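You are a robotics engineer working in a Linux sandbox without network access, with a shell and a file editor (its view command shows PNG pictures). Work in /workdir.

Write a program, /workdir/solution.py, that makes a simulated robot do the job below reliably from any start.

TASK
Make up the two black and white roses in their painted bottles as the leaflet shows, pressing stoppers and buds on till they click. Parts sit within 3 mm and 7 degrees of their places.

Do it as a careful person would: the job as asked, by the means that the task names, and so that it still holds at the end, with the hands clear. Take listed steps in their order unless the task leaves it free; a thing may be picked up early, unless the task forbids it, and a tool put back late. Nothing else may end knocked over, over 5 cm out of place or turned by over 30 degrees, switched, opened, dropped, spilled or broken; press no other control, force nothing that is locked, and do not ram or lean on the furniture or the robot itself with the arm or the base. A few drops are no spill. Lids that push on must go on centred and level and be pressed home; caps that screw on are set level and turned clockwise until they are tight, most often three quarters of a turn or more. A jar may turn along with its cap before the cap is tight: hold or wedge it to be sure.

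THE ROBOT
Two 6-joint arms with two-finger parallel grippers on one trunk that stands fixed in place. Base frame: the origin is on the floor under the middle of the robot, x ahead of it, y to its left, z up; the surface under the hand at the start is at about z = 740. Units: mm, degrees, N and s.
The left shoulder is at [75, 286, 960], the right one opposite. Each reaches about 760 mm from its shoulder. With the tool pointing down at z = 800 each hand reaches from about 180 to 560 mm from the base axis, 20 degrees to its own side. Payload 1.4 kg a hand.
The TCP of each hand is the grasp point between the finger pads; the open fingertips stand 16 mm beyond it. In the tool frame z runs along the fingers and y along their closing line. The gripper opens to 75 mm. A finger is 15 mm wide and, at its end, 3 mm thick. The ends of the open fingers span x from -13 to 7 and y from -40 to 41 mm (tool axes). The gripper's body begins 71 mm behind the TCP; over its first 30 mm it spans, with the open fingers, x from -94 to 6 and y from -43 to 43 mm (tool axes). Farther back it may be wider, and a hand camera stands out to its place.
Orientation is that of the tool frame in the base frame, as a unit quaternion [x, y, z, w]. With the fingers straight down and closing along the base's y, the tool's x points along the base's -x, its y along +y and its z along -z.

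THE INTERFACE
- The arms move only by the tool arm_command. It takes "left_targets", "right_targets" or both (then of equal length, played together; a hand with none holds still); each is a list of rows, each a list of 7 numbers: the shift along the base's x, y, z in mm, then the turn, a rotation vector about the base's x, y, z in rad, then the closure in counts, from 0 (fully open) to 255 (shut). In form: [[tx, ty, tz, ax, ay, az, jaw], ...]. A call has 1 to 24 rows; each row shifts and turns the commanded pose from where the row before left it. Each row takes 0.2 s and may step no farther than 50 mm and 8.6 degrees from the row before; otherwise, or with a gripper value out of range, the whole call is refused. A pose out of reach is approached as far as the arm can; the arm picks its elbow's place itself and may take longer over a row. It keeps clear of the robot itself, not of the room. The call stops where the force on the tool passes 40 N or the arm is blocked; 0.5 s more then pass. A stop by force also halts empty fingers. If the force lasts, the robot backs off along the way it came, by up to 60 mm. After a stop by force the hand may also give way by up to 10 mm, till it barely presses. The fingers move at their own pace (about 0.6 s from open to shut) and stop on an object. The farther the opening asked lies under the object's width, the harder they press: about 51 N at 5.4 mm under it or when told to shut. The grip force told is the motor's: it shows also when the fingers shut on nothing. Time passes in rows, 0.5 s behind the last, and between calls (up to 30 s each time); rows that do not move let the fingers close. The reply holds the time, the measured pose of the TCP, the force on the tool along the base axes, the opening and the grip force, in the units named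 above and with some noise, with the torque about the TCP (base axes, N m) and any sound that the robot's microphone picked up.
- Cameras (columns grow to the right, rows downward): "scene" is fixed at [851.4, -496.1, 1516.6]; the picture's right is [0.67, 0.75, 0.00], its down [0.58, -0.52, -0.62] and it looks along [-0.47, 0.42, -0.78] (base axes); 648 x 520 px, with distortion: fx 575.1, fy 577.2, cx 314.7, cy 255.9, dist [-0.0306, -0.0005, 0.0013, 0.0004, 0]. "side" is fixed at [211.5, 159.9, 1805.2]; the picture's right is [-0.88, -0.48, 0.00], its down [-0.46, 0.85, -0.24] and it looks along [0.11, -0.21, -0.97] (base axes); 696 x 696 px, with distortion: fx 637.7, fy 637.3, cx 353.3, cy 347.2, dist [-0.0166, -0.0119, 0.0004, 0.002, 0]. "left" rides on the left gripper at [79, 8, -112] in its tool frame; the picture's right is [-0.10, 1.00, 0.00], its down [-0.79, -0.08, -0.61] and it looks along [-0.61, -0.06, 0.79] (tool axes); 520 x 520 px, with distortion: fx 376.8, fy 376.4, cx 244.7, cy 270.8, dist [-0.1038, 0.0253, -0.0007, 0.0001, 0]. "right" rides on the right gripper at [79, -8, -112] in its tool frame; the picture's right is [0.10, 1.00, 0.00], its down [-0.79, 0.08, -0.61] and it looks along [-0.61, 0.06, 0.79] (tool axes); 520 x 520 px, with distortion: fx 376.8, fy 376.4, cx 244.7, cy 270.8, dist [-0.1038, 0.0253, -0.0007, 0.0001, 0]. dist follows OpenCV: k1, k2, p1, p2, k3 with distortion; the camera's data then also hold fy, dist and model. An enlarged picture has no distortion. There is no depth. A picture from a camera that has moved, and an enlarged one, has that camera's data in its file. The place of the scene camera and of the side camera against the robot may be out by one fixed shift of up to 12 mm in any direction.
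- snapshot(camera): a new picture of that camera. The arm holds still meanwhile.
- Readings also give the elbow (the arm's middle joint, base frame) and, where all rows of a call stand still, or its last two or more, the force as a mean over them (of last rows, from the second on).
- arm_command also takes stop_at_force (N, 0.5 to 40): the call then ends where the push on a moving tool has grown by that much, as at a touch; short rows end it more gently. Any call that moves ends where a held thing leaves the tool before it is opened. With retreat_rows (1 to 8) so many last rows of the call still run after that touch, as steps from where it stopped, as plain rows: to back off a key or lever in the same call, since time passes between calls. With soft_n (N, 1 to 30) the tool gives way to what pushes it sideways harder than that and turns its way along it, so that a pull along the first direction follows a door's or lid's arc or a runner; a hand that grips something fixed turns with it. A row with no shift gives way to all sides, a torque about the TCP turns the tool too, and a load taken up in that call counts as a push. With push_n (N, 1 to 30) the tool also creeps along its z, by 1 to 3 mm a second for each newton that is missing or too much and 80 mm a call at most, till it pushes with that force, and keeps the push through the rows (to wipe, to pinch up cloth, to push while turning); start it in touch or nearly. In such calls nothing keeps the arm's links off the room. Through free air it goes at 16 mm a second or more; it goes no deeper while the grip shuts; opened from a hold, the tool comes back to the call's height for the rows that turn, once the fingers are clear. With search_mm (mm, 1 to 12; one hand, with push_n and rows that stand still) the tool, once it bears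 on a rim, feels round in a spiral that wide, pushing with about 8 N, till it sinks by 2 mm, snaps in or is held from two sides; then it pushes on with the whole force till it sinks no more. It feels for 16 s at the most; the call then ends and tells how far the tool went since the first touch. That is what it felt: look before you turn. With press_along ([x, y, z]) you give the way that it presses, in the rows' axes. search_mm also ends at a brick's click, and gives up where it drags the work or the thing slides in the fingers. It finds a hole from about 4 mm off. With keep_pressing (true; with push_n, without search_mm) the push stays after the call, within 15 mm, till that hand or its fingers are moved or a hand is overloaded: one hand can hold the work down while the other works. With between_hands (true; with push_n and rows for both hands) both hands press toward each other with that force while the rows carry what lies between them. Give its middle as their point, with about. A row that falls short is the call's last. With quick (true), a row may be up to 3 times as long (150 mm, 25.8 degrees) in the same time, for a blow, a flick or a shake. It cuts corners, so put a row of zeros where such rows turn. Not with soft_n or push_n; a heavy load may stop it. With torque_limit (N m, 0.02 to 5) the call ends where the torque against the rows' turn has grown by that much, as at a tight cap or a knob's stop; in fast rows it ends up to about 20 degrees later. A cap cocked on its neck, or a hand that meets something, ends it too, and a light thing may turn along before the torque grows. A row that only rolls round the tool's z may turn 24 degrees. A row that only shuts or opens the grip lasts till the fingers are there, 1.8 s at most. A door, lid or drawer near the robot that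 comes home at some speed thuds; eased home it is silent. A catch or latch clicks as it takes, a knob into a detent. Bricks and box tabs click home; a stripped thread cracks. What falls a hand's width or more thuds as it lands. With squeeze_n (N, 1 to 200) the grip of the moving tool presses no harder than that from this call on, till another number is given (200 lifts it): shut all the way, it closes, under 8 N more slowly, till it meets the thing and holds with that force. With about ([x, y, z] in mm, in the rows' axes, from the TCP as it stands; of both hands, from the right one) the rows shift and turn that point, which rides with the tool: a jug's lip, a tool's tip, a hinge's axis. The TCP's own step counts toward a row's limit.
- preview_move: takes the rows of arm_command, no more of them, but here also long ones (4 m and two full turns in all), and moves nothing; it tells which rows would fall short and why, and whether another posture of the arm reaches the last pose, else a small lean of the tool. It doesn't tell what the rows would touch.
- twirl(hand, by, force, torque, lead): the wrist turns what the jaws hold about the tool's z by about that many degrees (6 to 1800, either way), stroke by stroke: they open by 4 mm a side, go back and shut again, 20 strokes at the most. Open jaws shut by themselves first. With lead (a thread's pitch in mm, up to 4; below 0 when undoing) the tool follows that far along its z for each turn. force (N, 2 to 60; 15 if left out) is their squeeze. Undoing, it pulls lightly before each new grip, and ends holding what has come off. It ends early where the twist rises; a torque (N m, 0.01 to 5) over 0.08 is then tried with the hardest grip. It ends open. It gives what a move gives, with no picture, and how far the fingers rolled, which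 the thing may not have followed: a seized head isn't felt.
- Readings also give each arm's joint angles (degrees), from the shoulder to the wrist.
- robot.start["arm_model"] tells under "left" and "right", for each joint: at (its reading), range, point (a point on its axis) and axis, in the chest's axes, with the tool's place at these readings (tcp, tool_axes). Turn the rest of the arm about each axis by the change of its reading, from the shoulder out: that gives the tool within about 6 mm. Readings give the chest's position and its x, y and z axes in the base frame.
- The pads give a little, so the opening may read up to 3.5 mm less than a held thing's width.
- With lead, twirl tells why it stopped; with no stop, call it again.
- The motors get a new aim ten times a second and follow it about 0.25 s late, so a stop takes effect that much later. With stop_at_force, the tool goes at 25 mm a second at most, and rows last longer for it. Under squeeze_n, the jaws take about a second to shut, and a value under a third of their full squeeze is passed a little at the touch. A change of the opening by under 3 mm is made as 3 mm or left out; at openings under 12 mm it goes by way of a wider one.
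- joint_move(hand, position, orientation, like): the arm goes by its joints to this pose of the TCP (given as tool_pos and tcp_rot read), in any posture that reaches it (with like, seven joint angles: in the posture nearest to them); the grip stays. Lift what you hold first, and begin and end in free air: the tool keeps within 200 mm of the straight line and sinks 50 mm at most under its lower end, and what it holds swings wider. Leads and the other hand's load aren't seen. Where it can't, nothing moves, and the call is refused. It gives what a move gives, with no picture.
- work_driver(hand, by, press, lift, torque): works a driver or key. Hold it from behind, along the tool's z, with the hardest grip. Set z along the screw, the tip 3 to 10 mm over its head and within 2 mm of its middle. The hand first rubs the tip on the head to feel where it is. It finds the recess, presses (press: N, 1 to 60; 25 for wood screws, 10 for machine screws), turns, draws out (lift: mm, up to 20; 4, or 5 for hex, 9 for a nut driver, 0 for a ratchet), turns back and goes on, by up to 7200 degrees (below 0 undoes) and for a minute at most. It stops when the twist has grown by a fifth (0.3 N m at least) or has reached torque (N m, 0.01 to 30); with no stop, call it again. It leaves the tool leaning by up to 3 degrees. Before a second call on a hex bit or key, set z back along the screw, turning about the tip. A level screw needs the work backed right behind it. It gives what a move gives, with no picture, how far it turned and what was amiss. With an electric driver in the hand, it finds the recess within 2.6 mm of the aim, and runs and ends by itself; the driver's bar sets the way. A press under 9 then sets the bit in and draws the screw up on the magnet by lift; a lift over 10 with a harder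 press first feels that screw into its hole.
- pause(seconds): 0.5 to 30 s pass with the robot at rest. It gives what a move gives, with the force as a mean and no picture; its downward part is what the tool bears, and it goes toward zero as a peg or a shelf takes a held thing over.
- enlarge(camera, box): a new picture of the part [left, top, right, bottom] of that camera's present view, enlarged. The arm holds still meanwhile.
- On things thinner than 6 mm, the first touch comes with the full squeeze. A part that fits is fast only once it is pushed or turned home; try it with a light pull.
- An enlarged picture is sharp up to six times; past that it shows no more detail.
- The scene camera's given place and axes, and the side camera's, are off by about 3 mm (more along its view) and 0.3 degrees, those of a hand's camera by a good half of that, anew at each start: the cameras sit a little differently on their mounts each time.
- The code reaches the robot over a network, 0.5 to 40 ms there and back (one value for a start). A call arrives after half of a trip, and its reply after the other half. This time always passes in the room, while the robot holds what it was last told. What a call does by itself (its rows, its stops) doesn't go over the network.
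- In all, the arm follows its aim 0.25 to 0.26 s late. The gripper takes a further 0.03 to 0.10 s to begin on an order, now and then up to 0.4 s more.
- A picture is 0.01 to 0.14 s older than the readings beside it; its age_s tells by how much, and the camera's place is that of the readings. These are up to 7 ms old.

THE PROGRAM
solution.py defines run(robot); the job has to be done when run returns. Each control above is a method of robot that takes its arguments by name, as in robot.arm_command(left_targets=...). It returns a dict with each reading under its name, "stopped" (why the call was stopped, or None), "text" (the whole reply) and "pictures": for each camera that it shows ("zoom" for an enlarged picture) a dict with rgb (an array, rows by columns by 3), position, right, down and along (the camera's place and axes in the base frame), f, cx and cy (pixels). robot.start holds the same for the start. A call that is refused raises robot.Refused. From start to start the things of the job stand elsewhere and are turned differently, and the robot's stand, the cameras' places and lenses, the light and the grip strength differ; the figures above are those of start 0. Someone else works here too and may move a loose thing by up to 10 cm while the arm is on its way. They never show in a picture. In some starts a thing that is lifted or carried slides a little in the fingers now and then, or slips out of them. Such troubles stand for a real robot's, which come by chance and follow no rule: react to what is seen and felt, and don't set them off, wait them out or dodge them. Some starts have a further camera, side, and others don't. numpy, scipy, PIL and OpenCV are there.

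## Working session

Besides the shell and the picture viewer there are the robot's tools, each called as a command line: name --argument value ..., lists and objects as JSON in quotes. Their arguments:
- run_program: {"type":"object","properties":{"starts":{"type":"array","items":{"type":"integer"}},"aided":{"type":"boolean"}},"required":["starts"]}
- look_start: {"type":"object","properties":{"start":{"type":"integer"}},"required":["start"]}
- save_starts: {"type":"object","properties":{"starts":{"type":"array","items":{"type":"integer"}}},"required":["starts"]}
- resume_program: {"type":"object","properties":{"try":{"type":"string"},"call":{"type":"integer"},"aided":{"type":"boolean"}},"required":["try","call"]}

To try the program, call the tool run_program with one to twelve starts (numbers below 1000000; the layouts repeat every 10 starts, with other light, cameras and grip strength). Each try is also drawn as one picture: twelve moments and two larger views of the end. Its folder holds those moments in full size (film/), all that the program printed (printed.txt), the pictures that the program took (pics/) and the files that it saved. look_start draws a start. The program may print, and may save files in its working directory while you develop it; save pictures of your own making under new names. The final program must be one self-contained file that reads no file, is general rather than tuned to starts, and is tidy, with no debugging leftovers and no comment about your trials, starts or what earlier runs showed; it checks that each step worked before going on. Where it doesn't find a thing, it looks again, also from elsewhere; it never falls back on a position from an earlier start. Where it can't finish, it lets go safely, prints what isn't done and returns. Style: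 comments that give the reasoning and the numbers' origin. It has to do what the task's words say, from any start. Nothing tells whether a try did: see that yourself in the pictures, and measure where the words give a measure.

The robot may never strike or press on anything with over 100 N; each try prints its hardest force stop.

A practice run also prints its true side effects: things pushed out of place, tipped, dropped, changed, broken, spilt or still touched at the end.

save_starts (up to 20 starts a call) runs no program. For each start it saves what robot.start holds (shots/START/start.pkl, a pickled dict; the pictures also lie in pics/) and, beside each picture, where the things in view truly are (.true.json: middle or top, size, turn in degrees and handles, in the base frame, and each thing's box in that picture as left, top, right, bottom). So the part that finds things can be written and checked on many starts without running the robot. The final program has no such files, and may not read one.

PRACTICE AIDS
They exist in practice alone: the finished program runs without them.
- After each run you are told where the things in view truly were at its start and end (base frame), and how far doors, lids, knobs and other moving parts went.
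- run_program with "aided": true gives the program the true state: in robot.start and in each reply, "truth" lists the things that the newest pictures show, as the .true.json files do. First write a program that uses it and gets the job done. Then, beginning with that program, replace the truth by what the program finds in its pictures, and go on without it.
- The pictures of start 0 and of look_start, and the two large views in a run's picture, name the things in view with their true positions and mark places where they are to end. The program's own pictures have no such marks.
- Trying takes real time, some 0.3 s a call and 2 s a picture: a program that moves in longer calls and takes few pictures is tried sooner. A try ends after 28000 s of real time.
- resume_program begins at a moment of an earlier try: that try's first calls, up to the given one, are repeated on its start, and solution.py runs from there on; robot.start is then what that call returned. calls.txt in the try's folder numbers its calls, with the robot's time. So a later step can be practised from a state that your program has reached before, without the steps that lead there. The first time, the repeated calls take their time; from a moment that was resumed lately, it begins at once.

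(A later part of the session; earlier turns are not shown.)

```bash
cd /workdir && cat src/h_kit.py src/l_grip.py
```

```text
# --------------------------------------------------------------------------------------
# The kit. Sizes were measured by fitting these shapes to close-ups. Every part has its own
# z along the way it stands in the finished rose, and z = 0 at its foot.
# --------------------------------------------------------------------------------------

def lathe(profile, count=20):
    return np.array([ring(max(r, 0.01), z, count) for r, z in profile])


def tube(radius, height):
    return lathe([(BORE, 0), (radius, 0), (radius, height), (BORE, height)])


def slab(outline, low, high):
    outline = np.array(outline, float)
    middle = outline.mean(0)
    return np.array([np.c_[middle + (outline - middle) * scale, np.full(len(outline), z)]
                     for scale, z in ((1e-3, low), (1, low), (1, high), (1e-3, high))])


def block(length, width, low, high, x=0.0):
    return slab(np.array([(1, 1), (-1, 1), (-1, -1), (1, -1)]) * [length / 2, width / 2] + [x, 0], low, high)


def cup_shape(petals, radius, height):
    """A bowl with a scalloped rim, each petal starting inside the last one, round a hub."""
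    across = np.tile(np.arange(-4, 4) / 4, petals)
    around = np.linspace(0, 2 * np.pi, 8 * petals, endpoint=False) - np.pi / petals
    levels = np.array([0, 0.08, 0.22, 0.45, 0.72, 1])[:, None]
    rise = levels * (1 - 0.13 * across ** 2 * levels)
    r = 6.6 + (radius - 6.6) * np.interp(rise, levels[:, 0], [0, 0.34, 0.57, 0.76, 0.9, 1])
    r += 0.6 * np.where(across == -1, 0, across) * rise
    outer, inner = (np.stack([(r - wall) * np.cos(around), (r - wall) * np.sin(around),
                              height * rise + wall * (1 - levels)], -1) for wall in (0, 1.2))
    return Shape(tube(6.6, 6), np.concatenate([outer, inner[::-1]]))


def leaf_blades():
    along = 39.2 * np.array([0, 0.1, 0.25, 0.4, 0.55, 0.7, 0.85, 1])
    half = np.array([1.6, 6.5, 9.5, 10.4, 9.8, 8, 5.1, 0.8])
    blade = slab(np.r_[np.c_[along, -half], np.c_[along, half][::-1]], -0.6, 0.6)
    blade = carry(pose(about(Y, -37.4), [6.2, 0, 4.6]), blade)
    return [blade, blade * [-1, -1, 1]]


class Hold:
    """A way to hold a part: the fingers close across its axis, on the hull with that number.

    width: its size between the fingers.  heights: where along the axis they may take it, and
    bite: how far they should reach past that place.  pitches: least, best and greatest lean of the
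    tool against the axis, negative toward the camera's side.  sides: the first direction from
    which it grips well and the step to the next (degrees).  cost: how much it is second best.
    """

    def __init__(self, width, heights, pitches, bite=5, sides=(0, 6), hull=0, cost=0):
        self.width, self.heights, self.pitches = width, heights, pitches
        self.bite, self.sides, self.hull, self.cost = bite, sides, hull, cost

    def grasps(self, rng, count, any_pitch):
        """Random poses of the tool in the part's frame, and a cost for each."""
        least, best, greatest = self.pitches
        pitch = rng.uniform(*((-180, 180) if any_pitch else (least, greatest)), count)
        short = self.bite * rng.uniform(-1, 1, count).clip(0)
        R = about(Z, self.sides[0] + self.sides[1] * rng.integers(360, size=count)) @ about(Y, pitch) @ FLIP
        places = np.outer(rng.uniform(*self.heights, count), Z) - (TIP - self.bite + short)[:, None] * R[..., 2]
        return pose(R, places), self.cost + 12 * short / self.bite + (0 if any_pitch else 0.4 * np.abs(pitch - best))


class Kind:
    """What all parts of one sort have in common.

    hulls: convex solids round it.  period: after how many degrees it looks the same.
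    squeeze: the grip (N) that it is held with.  rise: how much it adds to the stack on the stem.
    ledges: at what depths it can catch on its way in, and how far off centre it may be there.
    """

    def __init__(self, name, shape, hulls, holds, period=0, squeeze=12, rise=0, ledges=((0, 1.6),)):
        self.name, self.shape, self.hulls, self.holds = name, shape, hulls, holds
        self.period, self.squeeze, self.rise, self.ledges = period, squeeze, rise, ledges
        self.length = shape.vertices[:, 2].max()
        self.end_over_end = pose(about(X, 180), self.length * Z)
        wrap = ConvexHull(shape.vertices)
        self.rim = shape.vertices[wrap.vertices]
        # It can rest on each facet of its wrapping that has its centre of gravity over it.
        centre = np.average(shape.triangles.mean(1), 0, shape.areas)
        downs, offsets = wrap.equations[:, :3], wrap.equations[:, 3]
        feet = centre - (downs @ centre + offsets)[:, None] * downs
        self.rests = downs[((feet @ downs.T + offsets).max(1) < 0.02) & (downs[:, 2] < 0.5)]
        # A few dozen points, well spread over its skin, stand for it when it is carried.
        start, end = shape.vertices[shape.ends.T]
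        points = np.vstack([start + share * (end - start) for share in (0, 0.3, 0.7)])
        self.skin = points[:1]
        while len(self.skin) < 36:
            self.skin = np.vstack([self.skin, points[norm(points[:, None] - self.skin).min(1).argmax()]])

    def apart(self, R, other):
        """By how many degrees orientations differ, as far as that shows in the outline."""
        tilt = angle(R[..., 2], other[:, 2])
        return np.maximum(tilt, 90 - np.abs(angle(R[..., 0], other[:, 0]) - 90)) if self.period == 180 else tilt


def bottle(shoulder, top, heights):
    wall = [(21.3, 0), (22.8, 2), *shoulder, (11.5, top - 6), (12.3, top - 5), (12.3, top)]
    shape = Shape(lathe([(0, 0), *wall, (9.05, top), (9.05, top - 25), (0, top - 25)], 24))
    hulls = [turned([(22.8, 0), *shoulder[:-1]]), turned([(11.5, top - 22), (11.5, top)])]
    return Kind("bottle", shape, hulls, [Hold(45.4, heights, (-80, -25, 35), 12)], squeeze=40,
                ledges=((0, 1.8), (5, 0.4)))


def cup(name, petals, radius, height):
    hull = turned([(6.6, 0), (0.7 * radius, 0.25 * height), (radius, 0.8 * height), (radius, height)])
    hold = Hold(2 * radius - 1, (height - 4.5, height - 3), (-65, -20, 35), sides=(0, 18 if petals % 2 else 6))
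    return Kind(name, cup_shape(petals, radius, height), [hull], [hold], 360 // petals, squeeze=9, rise=6)


BORE, CORK, CAP_TOP, ROD_TOP = 3.55, 14.0, 26.0, 115.2
BASE_HEIGHT, SOCKET_DEPTH, SLOT_DEPTH = 28.0, 16.0, 15.0
SOCKETS, SLOT = [(8, 52), (8, -52)], (-33, 0)

BASE = Kind("base", Shape(block(90, 190, 0, BASE_HEIGHT),
                          loops=[block(4.6, 51, 0, BASE_HEIGHT, SLOT[0])[2],
                                 *(ring(23.2, BASE_HEIGHT, 24, middle) for middle in SOCKETS)]),
            [box((-45, 45), (-95, 95), (0, BASE_HEIGHT))], [], 180)
PLATE = Kind("name plate", Shape(block(3.8, 50, 0, 40)), [box((-2, 2), (-25, 25), (0, 40))],
             [Hold(50, (29, 32), (-60, -25, 20), 6, (0, 180)), Hold(3.8, (32, 34), (-45, -25, 20), 9, (90, 180), cost=15)],
             180, squeeze=20, ledges=((0, 0.4),))
TALL_BOTTLE = bottle([(22.8, 65), (20.8, 73), (16.7, 81), (12.7, 89), (11.5, 97)], 114.8, (42, 58))
SHORT_BOTTLE = bottle([(22.8, 48.4), (22.5, 56.4), (18.5, 64.4), (13.2, 72.4), (11.55, 80.4)], 94.8, (36, 48))
STEM = Kind("stopper stem", Shape(lathe([(0, 0), (6.45, 0), (7.95, 2.7), (7.95, CORK), (12.3, CORK), (12.3, CAP_TOP - 0.8),
                                         (11.5, CAP_TOP), (2.95, CAP_TOP), (2.95, ROD_TOP - 1.8), (1.9, ROD_TOP), (0, ROD_TOP)])),
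            [turned([(12.3, CORK), (12.3, CAP_TOP)]), turned([(3, CAP_TOP), (3, ROD_TOP)], count=6)],
            [Hold(5.9, (38, 46), (-45, -20, -8), hull=1), Hold(24.6, (21, 22), (-60, -45, 30), 4, cost=25)], squeeze=30)
SPRIG = Kind("leaf sprig", Shape(tube(6.6, 20), *leaf_blades()),
             [turned([(6.6, 0), (6.6, 20)], count=8), *(Solid(blade.reshape(-1, 3)) for blade in leaf_blades())],
             [Hold(13.2, (14.5, 16.5), (-55, -28, 20)), Hold(13.2, (17, 21), (-55, -28, 20), cost=25)], 180, rise=20)
SLEEVE = Kind("sleeve", Shape(tube(6.25, 28)), [turned([(6.25, 0), (6.25, 28)], count=8)],
              [Hold(12.5, (17, 21), (-65, -25, 35)), Hold(12.5, (6, 17), (-65, -25, 35), cost=25)], rise=28)
CALYX = Kind("calyx", Shape(lathe([(BORE, 0), (6.57, 0), (7.9, 2.8), (11.6, 8), (11.6, 10), (BORE, 10)], 10)),
             [turned([(6.6, 0), (11.6, 8), (11.6, 10)], count=10)],
             [Hold(22.1, (8.5, 9.5), (-65, -15, 35), 4, (0, 36))], 36, rise=10)
LARGE_CUP, MEDIUM_CUP, SMALL_CUP = cup("large cup", 5, 28.25, 27), cup("medium cup", 5, 21.85, 27), cup("small cup", 4, 15.4, 24.6)
BUD = Kind("bud", Shape(lathe([(3.5, 13), (3.5, 0.9), (4.4, 0), (6.2, 0), (8.4, 7.6), (8.55, 26), (6.6, 30.8), (5, 30.8),
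                               (5, 31.8), (0, 31.8), (0, 13)])),
           [turned([(6.2, 0), (8.5, 7.6), (8.5, 26), (6, 31.8)], count=8)],
           [Hold(17, (23, 27), (-70, -25, 35), 4)], squeeze=15)
PRESSED = (STEM, BUD)


class Part(Body):
    """One thing of the job. T is None till it has been found."""

    def __init__(self, kind, colour, T=None):
        super().__init__(kind.shape, T, None if kind in (BASE, STEM, TALL_BOTTLE, SHORT_BOTTLE) else colour)
        self.kind, self.colour = kind, colour
        self.grip = None            # its pose in the tool's frame while it is held
        self.host, self.seat = None, None       # what it goes on, and its pose there
        self.done = self.clicked = False
        self.last_seen = np.array([425, 0, 760])

    def __str__(self):
        return self.colour + " " + self.kind.name

    def solids(self):
        return [hull.at(self.T) for hull in self.kind.hulls]


# --------------------------------------------------------------------------------------
# Choosing a grip. Thousands of random ones are sifted by reach and by clearance.
# --------------------------------------------------------------------------------------

HOVER = 14.0        # mm over its hole or the stem's tip at which a part is first looked at
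LET_GO = 6.0        # mm by which the fingers open to let go
LIFT = 45.0         # mm by which a part is raised from the bench before it is carried


def backed(T, distance):
    """Tool poses drawn back along the fingers."""
    return shifted(T, -distance * T[..., :3, 2])


class Plan:
    """How one arm takes a part and where it lets go of it.

    grasp: the tool in the part's frame.  opening: of the fingers as they come.  goal: the part's
    pose at the end.  drop: how far above its place it must be let go for the fingers to stay
    clear; None if it is only set aside, to be gripped anew.
    """

    def __init__(self, cost, arm, hold, grasp, opening, goal, drop=None):
        self.cost, self.arm, self.hold, self.grasp = cost, arm, hold, grasp
        self.opening, self.goal, self.drop = opening, goal, drop


class Planner:
    """Plans for one part on the bench as it stands."""

    def __init__(self, bench, arms, part, rng):
        self.bench, self.arms, self.part, self.kind, self.rng = bench, arms, part, part.kind, rng
        self.solids = bench.solids([part])
        self.floors = [solid for solid in self.solids if solid.high[2] < BOARD_TOP + 3]
        self.things = [solid for solid in self.solids if solid not in self.floors]

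    @staticmethod
    def strain(arm, poses):
        """A cost for little room at the joints' ends, which corrections need; inf out of reach."""
        q = arm.errors.joints(poses)
        room = np.minimum(q - np.maximum(arm.limits[:, 0], [-180, -180, 45, -180, 0, -180]), arm.limits[:, 1] - q).min(-1)
        return np.where(Space(arm, []).within_limits(q), np.maximum(18 - room, 0), np.inf)

    @staticmethod
    def gaps(arm, poses, solids, opening):
        q = arm.errors.joints(poses)
        return Space(arm, solids, gap=opening).gaps(q.reshape(-1, 6), 12.0).reshape(q.shape[:-1])

    def access(self, arm, poses, opening):
        """A cost for little room round the fingers as they come to tool poses; inf if there is none."""
        room, height = np.zeros(len(poses)), self.gaps(arm, poses, self.floors, opening)
        rows = np.flatnonzero(height > 0.5)
        way = [backed(poses[rows], d) for d in (0, 8, 20, 45, 70)] + [shifted(poses[rows], d * Z) for d in (20, LIFT)]
        room[rows] = self.gaps(arm, np.stack(way), self.things, opening).min(0)
        return np.where(room > 1, 40 / np.maximum(room, 1) + 12 / np.maximum(height, 0.5), np.inf)

    def takes(self, arm, hold, T, grasps, costs, enough):
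        """The rows of the grasps that work on the part at T, with their openings and costs."""
        picks = T @ grasps
        costs = costs + 0.7 * self.strain(arm, picks) + 0.1 * angle(picks[:, :3, 2], -Z)
        order = np.argsort(costs)[:np.isfinite(costs).sum()]
        beside = [hull for n, hull in enumerate(self.kind.hulls) if n != hold.hull]
        found = np.zeros((0, 3))
        # In a tight spot the fingers open less, and may brush a leaf of the part itself.
        for spare, tested, room in ((16, 4 * enough, 1), (16, 12 * enough, 1), (7, 30 * enough, -1)):
            rows, opening = np.setdiff1d(order[:tested], found[:, 0]), min(hold.width + spare, OPEN)
            for hulls, gap, need in ((beside, hold.width, room), (beside, opening, room), ([self.kind.hulls[hold.hull]], opening, 2)):
                hand = hand_spheres(gap, arm.side)
                rows = rows[clearance(hulls, carry(grasps[rows], hand[:, :3]), hand[:, 3]) > need]
            totals = costs[rows] + self.access(arm, picks[rows], opening) + 16 - spare
            found = np.vstack([found, np.c_[rows, np.full(len(rows), opening), totals][np.isfinite(totals)]])
            if len(found) >= enough:
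                break
        return found[:, 0].astype(int), found[:, 1], found[:, 2]

    def placings(self, arm, hold, grasps, costs, T=None):
        """Plans that bring the part to its place: from the pose T, or as it is held if there is none."""
        travel = self.bench.travel(self.part)
        step = {PLATE: 0, SPRIG: 180}.get(self.kind, 1)         # between the turns that it may have
        goals = self.bench.place_of(self.part) @ pose(about(Z, step * self.rng.integers(360, size=len(grasps))))
        places = goals @ grasps
        costs = costs + 1.5 * self.strain(arm, np.stack([places, shifted(places, (travel + HOVER) * Z)])).sum(0)
        if T is None:
            rows = np.argsort(costs)[:min(np.isfinite(costs).sum(), 150)]
            openings, costs, need = 0 * rows, costs[rows], -0.5
        else:
            (rows, openings, costs), need = self.takes(arm, hold, T, grasps, costs, 40), 1
        heights, opening = np.r_[0.5:14:2, np.linspace(15, travel + HOVER, 2 + int(travel / 12))], hold.width + LET_GO
        clear = self.gaps(arm, shifted(places[rows], heights[:, None, None] * Z), self.solids, opening) > need
        drops = heights[np.argmax(np.logical_and.accumulate(clear[::-1])[::-1], 0)]
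        leaving = np.stack([backed(shifted(places[rows], drops[:, None] * Z), d) for d in (8, 20, 45)])
        good = clear[-1] & (drops < min(travel - 6, 13 - need)) & (self.gaps(arm, leaving, self.solids, opening).min(0) > need - 0.5)
        good &= (drops < 1) | (self.kind not in PRESSED)
        return [Plan(costs[i] + 1.2 * drops[i], arm, hold, grasps[rows[i]], openings[i], goals[rows[i]], drops[i])
                for i in np.flatnonzero(good)]

    def direct(self, T):
        """The best plan that takes the part from T straight to its place, or None."""
        plans = [plan for hold, arm in itertools.product(self.kind.holds, self.arms)
                 for plan in self.placings(arm, hold, *hold.grasps(self.rng, 6000, False), T)]
        return min(plans, key=lambda plan: plan.cost, default=None)

    def set_downs(self, arm, hold, grasps, openings, costs):
        """Plans that leave the part, held by one of the grasps, at rest on a free spot of the board."""
        rng, count = self.rng, 12000
        rests = np.vstack([-Z, self.kind.rests])
        # The fingers have to come from above, and lie about level with each other.
        odds = (grasps[:, :3, 2] @ rests.T > 0.35) * np.exp(-(grasps[:, :3, 1] @ rests.T / 0.2) ** 2) + 1e-9
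        odds[:, 0] *= 5
        which, rest = np.unravel_index(rng.choice(odds.size, count, p=odds.ravel() / odds.sum()), odds.shape)
        downs = rests[rest]
        R = about(Z, rng.uniform(0, 360, count)) @ swing(downs, -Z)
        spots = carry(self.bench.board, rng.uniform([-95, -320, 0.8], [110, 320, 0.8], (count, 3)))
        spots -= R @ self.kind.shape.middle * [1, 1, 0] + np.outer((R[:, 2] @ self.kind.rim.T).min(1), Z)
        goals = pose(R, spots)
        puts = goals @ grasps[which]
        costs = costs[which] + 0.7 * self.strain(arm, puts) + 0.1 * angle(puts[:, :3, 2], -Z)
        # The more room it has there, the more ways there are to grip it.
        rows = np.flatnonzero(np.isfinite(costs))
        room = clearance([solid for solid in self.things if solid.high[2] > BOARD_TOP], carry(goals[rows], self.kind.skin), 0.0)
        costs[rows] += np.where(room > 8, 30 - room, np.inf)
        plans = []
        for upright in (True, False):
            own = np.where((R[:, 2, 2] > 0.99) == upright, costs + rng.uniform(0, 15, count), np.inf)
            rows = np.argsort(own)[:min(np.isfinite(own).sum(), 200)]
            totals = costs[rows] + self.access(arm, puts[rows], hold.width + LET_GO)
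            plans += [Plan(total, arm, hold, grasps[which[row]], openings[which[row]], goals[row])
                      for row, total in zip(rows, totals) if total < np.inf][:12]
        return plans

    def best_set_down(self, plans):
        """The plan after which the part is easiest to put in its place, or else nearest upright."""
        plans.sort(key=lambda plan: plan.cost + 0.2 * angle(plan.goal[:3, 2], Z))
        scored = []
        for plan in plans[:24]:
            after = self.direct(plan.goal)
            scored.append((plan.cost + (after.cost if after else 200 + angle(plan.goal[:3, 2], Z)), plan))
            if sum(score < 200 for score, _ in scored) >= 3:
                break
        if not scored:
            raise Trouble("no grip reaches the %s" % self.part)
        return min(scored, key=lambda entry: entry[0])[1]

    def plan(self):
        part = self.part
        if self.kind is SLEEVE:
            # Its ends are alike: whichever suits better is the top.
            ends = [(self.direct(T), T) for T in (part.T, part.T @ SLEEVE.end_over_end)]
            part.T = min(ends, key=lambda end: end[0].cost if end[0] else 999 - end[1][2, 2])[1]
        plan = self.direct(part.T)
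        if plan:
            return plan
        plans = []
        for hold, arm in itertools.product(self.kind.holds, self.arms):
            grasps, costs = hold.grasps(self.rng, 12000, True)
            rows, openings, costs = self.takes(arm, hold, part.T, grasps, costs, 150)
            plans += self.set_downs(arm, hold, grasps[rows], openings, costs) if len(rows) else []
        return self.best_set_down(plans)

    def onward(self, arm, hold, to_place):
        """A plan for the part as the arm now holds it."""
        grasps = np.tile(inv(self.part.grip), (400, 1, 1))
        plans = self.placings(arm, hold, grasps, np.zeros(400)) if to_place else []
        if plans:
            return min(plans, key=lambda plan: plan.cost)
        return self.best_set_down(self.set_downs(arm, hold, grasps[:1], [0], np.zeros(1)))
```

```bash
cd /workdir && cat src/g_fit.py src/j_bench.py src/i_survey.py src/e_plan.py
```

```text
# --------------------------------------------------------------------------------------
# Fitting a known shape to the edges in calibrated pictures.
# --------------------------------------------------------------------------------------

class Shape:
    """A triangle mesh. Each loft is an array (rings, points, 3) that closes on itself both ways.
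    Loops are further edges, drawn on its faces."""

    def __init__(self, *lofts, loops=()):
        self.lines = np.concatenate([np.zeros((2, 0, 3))] + [[loop, np.roll(loop, 1, 0)] for loop in loops], 1)
        self.vertices = np.vstack([loft.reshape(-1, 3) for loft in lofts])
        faces, first = [], 0
        for loft in lofts:
            a = first + np.arange(loft[..., 0].size).reshape(loft.shape[:2])
            b, d = np.roll(a, -1, 1), np.roll(a, -1, 0)
            c = np.roll(b, -1, 0)
            faces += [np.stack(corners, -1).reshape(-1, 3) for corners in ((a, b, c), (a, c, d))]
            first += a.size
        self.faces = np.vstack(faces)
        self.triangles = self.vertices[self.faces]
        a, b, c = self.triangles.transpose(1, 0, 2)
        normals = np.cross(b - a, c - a)
        self.areas, self.normals = norm(normals) / 2, unit(normals)
        self.offsets = (self.normals * a).sum(1)
        pairs = self.faces[:, [0, 1, 1, 2, 2, 0]].reshape(-1, 2)
        order = np.lexsort(np.sort(pairs, 1).T)
        ends, sides = pairs[order][::2], (order // 3).reshape(-1, 2)
        real = (self.areas[sides] > 0.02).any(1) & (norm(self.vertices[ends[:, 0]] - self.vertices[ends[:, 1]]) > 0.1)
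        self.ends, self.sides = ends[real], sides[real]
        self.sharp = angle(*self.normals[self.sides.T]) > 50
        self.middle = (self.vertices.min(0) + self.vertices.max(0)) / 2
        self.radius = norm(self.vertices - self.middle).max()

    def hides(self, eye, points):
        """Which points lie behind a face, by more than the model's own roughness."""
        a, b, c = (self.triangles[(self.normals @ eye > self.offsets + 0.5) & (self.areas > 0.02)] - eye).transpose(1, 0, 2)
        duals = np.array([np.cross(b, c), np.cross(c, a), np.cross(a, b)]) / (a * np.cross(b, c)).sum(1)[:, None]
        rays = points - eye
        shares = (rays - 0.8 * unit(rays)).astype(np.float32) @ duals.transpose(0, 2, 1).astype(np.float32)
        return ((shares.min(0) > 0) & (shares.sum(0) > 1)).any(1)


class Body:
    """A shape at a pose. tint is the colour of its surface, if it has only one."""

    def __init__(self, shape, T, tint=None):
        self.shape, self.T, self.tint = shape, T, tint

    @property
    def middle(self):
        return carry(self.T, self.shape.middle)

    def hides(self, eye, points):
        hidden = np.zeros(len(points), bool)
        rays = unit(points - eye)
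        near = norm(np.cross(rays, self.middle - eye)) < self.shape.radius
        if near.any():
            hidden[near] = self.shape.hides(carry(inv(self.T), eye), carry(inv(self.T), points[near]))
        return hidden

    def outline(self, view, others=(), count=300):
        """Points spread over the edges that the view shows of it, and the edges' directions there.
        These run so that a face of the body is seen on their left."""
        shape = self.shape
        eye = carry(inv(self.T), view.eye)
        one, two = (shape.normals @ eye > shape.offsets)[shape.sides.T]
        ends = np.where(one[:, None], shape.ends, shape.ends[:, ::-1])[(one != two) | (one & shape.sharp)]
        start, end = np.concatenate([shape.vertices[ends.T], shape.lines], 1)
        along = start + np.linspace(0, 1, 7)[:, None, None] * (end - start)
        in_view = view.inside(view.project(carry(self.T, along))[0]).any(0)
        lengths = norm(np.cross(end - start, unit(start - eye))) * (in_view + 1e-6)
        marks = (np.arange(count) + 0.5) / count * lengths.sum()
        edge = np.searchsorted(np.cumsum(lengths), marks)
        left = (np.cumsum(lengths)[edge] - marks) / lengths[edge]
        points = carry(self.T, end[edge] - left[:, None] * (end - start)[edge])
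        ways = unit(end - start)[edge] @ self.T[:3, :3].T
        pixels, depth = view.project(points)
        keep = np.flatnonzero(view.inside(pixels, 4) & (depth > 20))
        for thing in (self, *others):
            keep = keep[~thing.hides(view.eye, points[keep])]
        for solid in view.screens:
            keep = keep[~solid.hides(view.eye, points[keep], 0.7)]
        return points[keep], ways[keep]


def nearby_edges(view, points, ways, reach, colour):
    """For each point: the way across its edge as the view sees it, the distances (mm) that way to
    the few best edges in the picture, their strengths (0 to 1), and the size of a pixel. An edge
    without the colour on the body's side is probably not the body's, and counts less."""
    pixels, depth = view.project(points)
    across = unit(np.cross(ways, points - view.eye))
    normals = view.project(points + 0.1 * across)[0] - pixels
    tangents = unit(view.project(points + 0.1 * ways)[0] - pixels)
    normals -= (normals * tangents).sum(1)[:, None] * tangents
    pixel, normals = 0.1 / norm(normals), unit(normals)
    span = int(np.clip(reach / np.median(pixel), 5, 90))
    spots = pixels[:, None] + np.arange(-span, span + 1)[:, None] * normals[:, None]
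    xx, xy, yy = np.moveaxis(sample(view.slopes, spots), -1, 0) * view.inside(spots)
    nx, ny = normals.T[..., None].astype(np.float32)
    power = np.maximum(nx * nx * xx + 2 * nx * ny * xy + ny * ny * yy, 0)
    before, here, after = (np.sqrt(power[:, cut]) for cut in (slice(-2), slice(1, -1), slice(2, None)))
    peak = (here > before) & (here >= after) & (here > 0.6) & (power > 0.8 * (xx + yy))[:, 1:-1]
    where = np.arange(1 - span, span) + (after - before) / np.maximum(4 * here - 2 * before - 2 * after, 1e-6)
    strength = np.where(peak, here ** 2 / (1 + here ** 2), 0)
    if colour:
        mask, aside = view.mask(colour, 35).astype(np.float32), ((1.7 + 0.3 / pixel)[:, None] * normals)[:, None]
        strength *= 0.25 + 0.75 * sample(mask, spots + aside)[:, 1:-1]
    best = np.argsort(-strength * (1 - 0.3 * np.abs(np.linspace(-1, 1, 2 * span - 1))), 1)[:, :7]
    return (across, np.take_along_axis(where, best, 1).clip(-span, span) * pixel[:, None],
            np.take_along_axis(strength, best, 1), pixel)


def likely_shifts(across, where, strength, reach):
    """The three sideways shifts at which an outline meets most edges, and their odds. Where edges
    run side by side, small steps from the expected place would end on the wrong ones."""
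    steps = np.linspace(-reach, reach, 25, dtype=np.float32)
    shifts = np.stack(grid(steps, steps), 1)
    off = where.astype(np.float32) - (shifts @ across.T.astype(np.float32))[..., None]
    near = np.maximum(1 - (off / max(0.7, reach / 7)) ** 2, 0)
    score = (strength.astype(np.float32) * near).max(2).mean(1) - 0.03 * (norm(shifts) / reach) ** 2
    score = score.reshape(25, 25).astype(np.float32)
    score = np.where(score == cv2.dilate(score, np.ones((3, 3))), score, -1).ravel()
    best = np.argsort(-score)[:3]
    odds = np.exp(8 * score[best].astype(float))
    return shifts[best], odds / odds.sum()


def fit(bodies, views, spreads, others=(), reach=4.0, starts=20, rounds=3):
    """Move the bodies till their edges lie on those in the views.

    spreads: for each body, how far off it may be (6 x 6 covariance of a nudge about its middle).
    Each view may also be off sideways by its own doubt; the bodies share that, so they are found
    more exactly against each other than against the room. Leaves on each body its support (the
    share of its outline that met an edge, less the share that would by chance), and for each view
    that share (supports) and how much of the outline was in it (seen). Returns how far the bodies
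    appear shifted in each view.
    """
    rng = np.random.default_rng(0)
    pairs = list(itertools.product(range(len(bodies)), range(len(views))))
    # The unknowns: a nudge for each body, a slip for each view, and a depth for each pair of them.
    slips = 6 * len(bodies)
    depths = slips + 2 * len(views)
    spread = block_diag(*spreads, *[view.doubt ** 2 * np.eye(2) for view in views], np.eye(len(pairs)))
    moved = np.zeros(len(spread))
    for body in bodies:
        body.support, body.supports, body.seen = 0.0, np.zeros(len(views)), np.zeros(len(views))
    for count in range(rounds):
        rows, guesses = [], []
        for n, (b, v) in enumerate(pairs):
            body, view = bodies[b], views[v]
            points, ways = body.outline(view, [*others, *(other for other in bodies if other is not body)])
            if len(points) < 8:
                continue
            # Apparent size says little of distance: 0.1 mm in the model is 3% of the stem's radius.
            sight = points.mean(0) - view.eye
            girth = np.sqrt(np.linalg.eigvalsh(np.cov(np.cross(points, unit(sight)).T))[1])
            spread[depths + n, depths + n] = 1 + (0.12 * norm(sight) / max(girth, 3)) ** 2
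            axes, own = np.c_[view.T[:3, :2], unit(sight)], [slips + 2 * v, slips + 2 * v + 1, depths + n]
            across, where, strength, pixel = nearby_edges(view, points + axes @ moved[own], ways, reach, body.tint)
            note("slip", body, view, axes @ moved[own])
            A = np.zeros((len(points), len(spread)))
            A[:, 6 * b:6 * b + 6] = np.c_[across, np.radians(np.cross(points - body.middle, across))]
            A[:, own] = across @ axes
            fine = np.hypot(0.55 * pixel, 0.1 + 0.002 * body.shape.radius)
            rows.append((A, where, strength, fine, np.full(len(A), n), np.maximum(reach, 5 * pixel)))
            shifts, odds = likely_shifts(across[::2] @ axes[:, :2], where[::2], strength[::2], reach)
            guesses.append(shifts[np.r_[0, rng.choice(3, 60, p=odds)]] @ (across @ axes[:, :2]).T)
        if not rows:
            break
        A, where, strength, fine, pair, span = map(np.concatenate, zip(*rows))
        firm, squares = np.linalg.inv(spread), (A[:, :, None] * A[:, None]).reshape(len(A), -1)
        # Several starts, each narrowing from its own width: the present poses, poses scattered as
        # far as the search reaches, and those that give the likely shifts in all views.
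        x = rng.multivariate_normal(0 * moved, spread, starts if count == 0 else 4)
        x *= np.minimum(1, 0.5 * reach / np.maximum((x @ A.T).std(1), 1e-6))[:, None]
        x[:2] = 0
        wide = np.r_[0.05, 0.5, rng.uniform(0.1, 0.4, len(x) - 2)] * reach
        guesses = np.hstack(guesses)
        guesses = guesses[np.sort(np.unique(guesses @ rng.normal(size=len(A)), return_index=True)[1])[:starts]]
        x = np.vstack([x, np.linalg.solve(A.T @ A + firm, (guesses @ A - moved @ firm).T).T])
        wide = np.r_[wide, np.full(len(guesses), 0.1 * reach)][:, None]
        for step in range(14):
            width = np.maximum(fine, wide * 0.75 ** step * (step < 12))
            off = where - (x @ A.T)[..., None]
            like = strength * np.exp(-0.5 * (off / width[..., None]) ** 2)
            total = like.sum(2)
            # Neighbouring points err alike, so some eight of them count as one measurement.
            weight = 1 / (0.15 + total) / width ** 2 / 8
            H = ((weight * total) @ squares).reshape(len(x), len(moved), -1) + firm
            pull = (weight * (like * off).sum(2)) @ A - (x + moved) @ firm
            x += np.linalg.solve(H, pull[..., None])[..., 0]
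        best = np.argmax(np.log1p(total / 0.3).sum(1) / 8 - 0.5 * (((x + moved) @ firm) * (x + moved)).sum(1))
        moved += x[best]
        met = (strength * (np.abs(off[best]) < 2 * fine[:, None])).max(1) - np.minimum(strength.sum(1) * fine / span, 0.5)
        met, seen = (np.bincount(pair, weights, len(pairs)).reshape(len(bodies), -1) for weights in (met, None))
        for b, body in enumerate(bodies):
            step = x[best, 6 * b:6 * b + 6]
            body.T = nudged(body.T, np.r_[step[:3] + (np.eye(3) - turn(step[3:])) @ (body.middle - body.T[:3, 3]), step[3:]])
            body.support, body.supports = met[b].sum() / max(seen[b].sum(), 40), met[b] / np.maximum(seen[b], 20)
            body.seen = seen[b] / 300
        reach = max(0.6 * reach, 2.0)
    return [view.T[:3, :2] @ slip for view, slip in zip(views, moved[slips:depths].reshape(-1, 2))]


def loose(shift, tilt, spin=None, T=np.eye(4)):
    """A covariance of so many mm (one number, or one for each axis of T) and degrees."""
    sizes = np.r_[np.ones(3) * shift, np.ones(2) * tilt, tilt if spin is None else spin]
    axes = block_diag(T[:3, :3], T[:3, :3])
    return axes @ np.diag(sizes ** 2.0) @ axes.T


# --------------------------------------------------------------------------------------
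# The bench: the furniture and the parts.
# --------------------------------------------------------------------------------------

TABLE_TOP, BOARD_TOP = 740.0, 749.0
TABLE = box((200, 1300), (-900, 900), (600, TABLE_TOP))
# What has not been looked at counts as solid. On their way the arms also keep above the height of
# the small parts, since these may have been moved.
BEYOND = [box((200, 1300), (490, 900), (0, 875)), box((200, 1300), (-900, -490), (0, 875)), box((790, 1300), (-900, 900), (0, 1010))]
LOW_GROUND = box((200, 1300), (-900, 900), (600, BOARD_TOP + 28))
# The board and what is fixed on it, as measured in pictures from where the marble base first stands.
BOARD = box((-143, 150), (-360, 360), (-30, 0))
PEGS = [(x, side * y) for side in (1, -1) for x, y in ((5, 160), (-86, 160), (5, 240), (-86, 240), (96, 320), (5, 320), (-86, 320))]
HOLDERS = {(PLATE, "black"): (120, 0, 3), (STEM, "black"): (100, 240, 3), (STEM, "white"): (100, -240, 3)}
BLOCKS = [box((108, 132), (-35, 35), (0, 17.7)), *(box((83, 117), (y - 17, y + 17), (0, 14.4)) for y in (240, -240))]
FITTINGS = [BOARD, *BLOCKS, *(turned([(4, 0), (4, 12)], peg, 6) for peg in PEGS)]


class Bench:
    def __init__(self):
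        self.base = Part(BASE, "white")
        self.board = None           # the frame of the FITTINGS
        self.leaflet, self.clutter = UNSEEN[1], []
        self.parts = []             # in the leaflet's order
        self.add(PLATE, "black", self.base, pose(p=[*SLOT, BASE_HEIGHT - SLOT_DEPTH]))
        bottles = [self.add(kind, colour, self.base, pose(p=[*socket, BASE_HEIGHT - SOCKET_DEPTH]))
                   for kind, colour, socket in zip((TALL_BOTTLE, SHORT_BOTTLE), ("pink", "blue"), SOCKETS)]
        stems = [self.add(STEM, colour, host, pose(p=(host.kind.length - CORK) * Z))
                 for colour, host in zip(("black", "white"), bottles)]
        height = CAP_TOP
        for kind, *colours in ((SPRIG, "green", "green"), (SLEEVE, "green", "green"), (CALYX, "green", "green"),
                               (LARGE_CUP, "white", "black"), (MEDIUM_CUP, "black", "white"),
                               (SMALL_CUP, "white", "black"), (BUD, "black", "white")):
            for colour, stem in zip(colours, stems):
                self.add(kind, colour, stem, pose(about(Z, 90), height * Z))
            height += kind.rise

    def add(self, kind, colour, host, seat):
        part = Part(kind, colour)
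        part.host, part.seat = host, seat
        self.parts.append(part)
        return part

    def standing(self, without=()):
        """All parts whose place is known and that no hand holds."""
        return [part for part in [self.base, *self.parts] if part.T is not None and part.grip is None and part not in without]

    def screens(self, without=()):
        """What may hide a part from a camera."""
        return self.standing(without) + [block.at(self.board) for block in BLOCKS]

    def solids(self, without=()):
        return [TABLE, *BEYOND, self.leaflet, *self.clutter, *(solid.at(self.board) for solid in FITTINGS),
                *(solid for part in self.standing(without) for solid in part.solids())]

    def place_of(self, part):
        """The pose that a part is to have: along its host's axis, and turned as the base is."""
        host = part.host.T
        return pose(swing(self.base.T[:3, 2], host[:3, 2]) @ self.base.T[:3, :3], host[:3, 3]) @ part.seat

    def travel(self, part):
        """How far it goes from the mouth of its hole, or the tip of the stem, to its place."""
        return part.host.kind.length - part.seat[2, 3]


# --------------------------------------------------------------------------------------
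# The survey: pictures of the whole bench from both hands, for calibrating and for finding.
# --------------------------------------------------------------------------------------

PARKED = np.array([-25, -5, 95, 75, 90, -25.0])     # out to its own side, high over the bench
REGION = np.array([[235, -480], [770, 480]])        # where things of the job can lie
# Till it has been looked at, the bench counts as solid up to the top of the tallest part, and
# the leaflet as standing at its nearest.
UNSEEN = [box((200, 1200), (-900, 900), (0, 875)),
          Solid([(x, y, z) for x, z in ((620, 740), (770, 1010), (1100, 1010), (1100, 740)) for y in (-350, 350)])]


def survey_postures(arm, space, count, focus, rng):
    """Postures that between them show all of the arm's half of the bench from several sides,
    and the surroundings of the focus best."""
    targets = rng.uniform([280, -40, 760], [700, 420, 760], (12000, 3)) * [1, arm.side, 1]
    q, cameras = arm.vantages(targets, (240, 380), rng)
    keep = np.flatnonzero(cameras[:, 2, 3] > 960)
    keep = keep[space.gaps(q[keep]) > 20]
    q, cameras = q[keep], cameras[keep]
    x, y = grid(np.arange(*REGION[:, 0], 40), np.arange(-60, REGION[1, 1], 40))
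    cells = np.c_[x, y * arm.side, np.full(len(x), 760)]
    seen = carry(inv(cameras), cells)
    across, down = np.moveaxis(seen[..., :2] / np.maximum(seen[..., 2:], 1), -1, 0)
    clear = (down > -0.66) & (np.abs(across) < 0.6) & ((down < -0.12) | (np.abs(across) < 0.22) & (down < 0.3))
    sights = unit(cameras[:, None, :3, 3] - cells)
    worth = clear * (sights[..., 2] > 0.5) * np.minimum(330 / norm(seen), 1) ** 2
    worth *= np.where(norm((cells - focus)[:, :2]) < 110, 3, 1)
    chosen, novelty = [], np.ones(len(q))
    for _ in range(count):
        best = np.argmax(worth.sum(1) * novelty)
        chosen.append(q[best])
        worth *= np.where(clear[best], 0.7 * np.minimum(0.2 + angle(sights, sights[best]) / 40, 1), 1)
        novelty = np.minimum(novelty, norm(q - q[best]) / 70)
    tour = [arm.q]
    while chosen:
        tour.append(chosen.pop(int(np.abs(np.array(chosen) - tour[-1]).max(1).argmin())))
    return tour[1:]


def survey(arms, solids, count, focus, rng):
    views = []
    for arm, other in (arms, arms[::-1]):
        other.go(Space(other, solids, arm).path(PARKED), 0)
        space = Space(arm, solids, other)
        for q in survey_postures(arm, space, count, focus, rng):
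            arm.go(space.path(q))
            views.append(arm.look())
    return views

# --------------------------------------------------------------------------------------
# Free space and paths.
# --------------------------------------------------------------------------------------

class Space:
    """What one arm, with a given opening and load, has to keep clear of."""

    SPARE = 3.0         # degrees kept from the joints' ends: a command runs ahead of its joint

    def __init__(self, arm, solids, other=None, gap=None, load=None, others_way=()):
        self.arm, self.solids = arm, TRUNK + list(solids)
        self.hand = hand_spheres(max(arm.gap, OPEN * (1 - arm.jaw / 255)) if gap is None else gap, arm.side)
        if load is not None:
            self.hand = np.vstack([self.hand, np.c_[load, np.full(len(load), 1.0)]])
        self.other = None
        if other is not None:
            postures = np.array([other.q, *others_way])
            centres, sizes = Space(other, []).spheres(postures)
            self.other = centres.reshape(-1, 3), np.tile(sizes, len(postures))

    def spheres(self, q):
        errors = self.arm.errors
        true = q + errors.bend(q)
        links, radii = link_spheres(errors.chain, true)
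        hand = carry(errors.chain.forward(true), self.hand[:, :3])
        return np.concatenate([hand, links], -2), np.r_[self.hand[:, 3], radii]

    def within_limits(self, q):
        low, high = self.arm.limits.T
        with np.errstate(invalid="ignore"):
            # With the elbow nearly straight, small moves of the tool need big ones of the joints.
            return ((q > low + self.SPARE) & (q < high - self.SPARE)).all(-1) & (q[..., 2] > 40)

    def gaps(self, q, far=30.0):
        """The clearance in each of the postures q (n x 6); -99 where the joints cannot go."""
        out = np.full(len(q), -99.0)
        valid = np.flatnonzero(self.within_limits(q))
        for rows in np.array_split(valid, len(valid) // 400 + 1) if len(valid) else []:
            points, radii = self.spheres(q[rows])
            out[rows] = clearance(self.solids, points, radii, far)
            if self.other is not None:
                out[rows] = np.minimum(out[rows], self.gaps_to_other(points, radii))
        return out

    def gaps_to_other(self, points, radii):
        centres, sizes = self.other
        near = ((centres > points.min((0, 1)) - 150) & (centres < points.max((0, 1)) + 150)).all(1)
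        if not near.any():
            return np.inf
        # The controller demands some 30 mm more between the arms than these spheres need, so every
        # other sphere will do.
        points, radii = points[:, ::-2], radii[::-2]
        centres, sizes = centres[near][::-2], sizes[near][::-2]
        square = (points ** 2).sum(-1)[..., None] + (centres ** 2).sum(-1) - 2 * points @ centres.T
        return (np.sqrt(np.maximum(square, 0)) - sizes - radii[:, None]).min((1, 2)) - 35

    def line(self, a, b):
        """Postures from a to b, so close together that no point of the hand moves over some 10 mm."""
        sweep = np.abs(b - a) @ [8, 8, 7, 4, 3, 2]
        return np.linspace(a, b, int(sweep / 14) + 2)

    def path(self, goal, margin=14.0):
        """Waypoints to the goal: a straight line of the joints if that is free, else two random trees."""
        start = self.arm.q
        low, high = self.arm.limits.T
        start = np.clip(start, low + self.SPARE + 0.1, high - self.SPARE - 0.1)
        start[2] = max(start[2], 40.1)
        ends = np.array([start, goal])
        end_gaps = self.gaps(ends)

        def free_part(a, b):
            """The free postures from a toward b. Near its ends a path may be as tight as they are."""
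            line = self.line(a, b)
            away = np.abs(line[:, None] - ends) @ [8, 8, 7, 4, 3, 2]
            need = np.minimum(margin, (end_gaps - 0.5 + 0.1 * away).min(1))
            blocked = np.flatnonzero(self.gaps(line, margin + 1) < need)
            return (line, True) if not len(blocked) else (line[:blocked[0]], False)

        if end_gaps[1] < -50:
            raise Trouble("the %s arm cannot reach that far" % self.arm.name)
        if free_part(start, goal)[1]:
            return [goal]
        rng = np.random.default_rng(0)
        trees = [[[start]], [[goal]]]
        for count in range(600):
            own, far = trees[count % 2], trees[1 - count % 2]
            aim = start + (goal - start) * rng.uniform() + rng.normal([0, -10, -8, 5, 0, 0], [18, 15, 18, 20, 20, 25])
            branch = min(own, key=lambda b: norm(b[-1] - aim))
            line, _ = free_part(branch[-1], aim)
            if len(line) < 5:
                continue
            own.append(branch + [line[-3]])
            match = min(far, key=lambda b: norm(b[-1] - own[-1][-1]))
            if free_part(own[-1][-1], match[-1])[1]:
                way = own[-1] + match[::-1]
                way = way[::-1] if count % 2 else way
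                short = [0]
                while short[-1] < len(way) - 1:
                    i = short[-1]
                    short.append(next(j for j in range(len(way) - 1, i, -1) if j == i + 1 or free_part(way[i], way[j])[1]))
                return [way[i] for i in short[1:]]
        raise Trouble("no free path for the %s arm" % self.arm.name)
```

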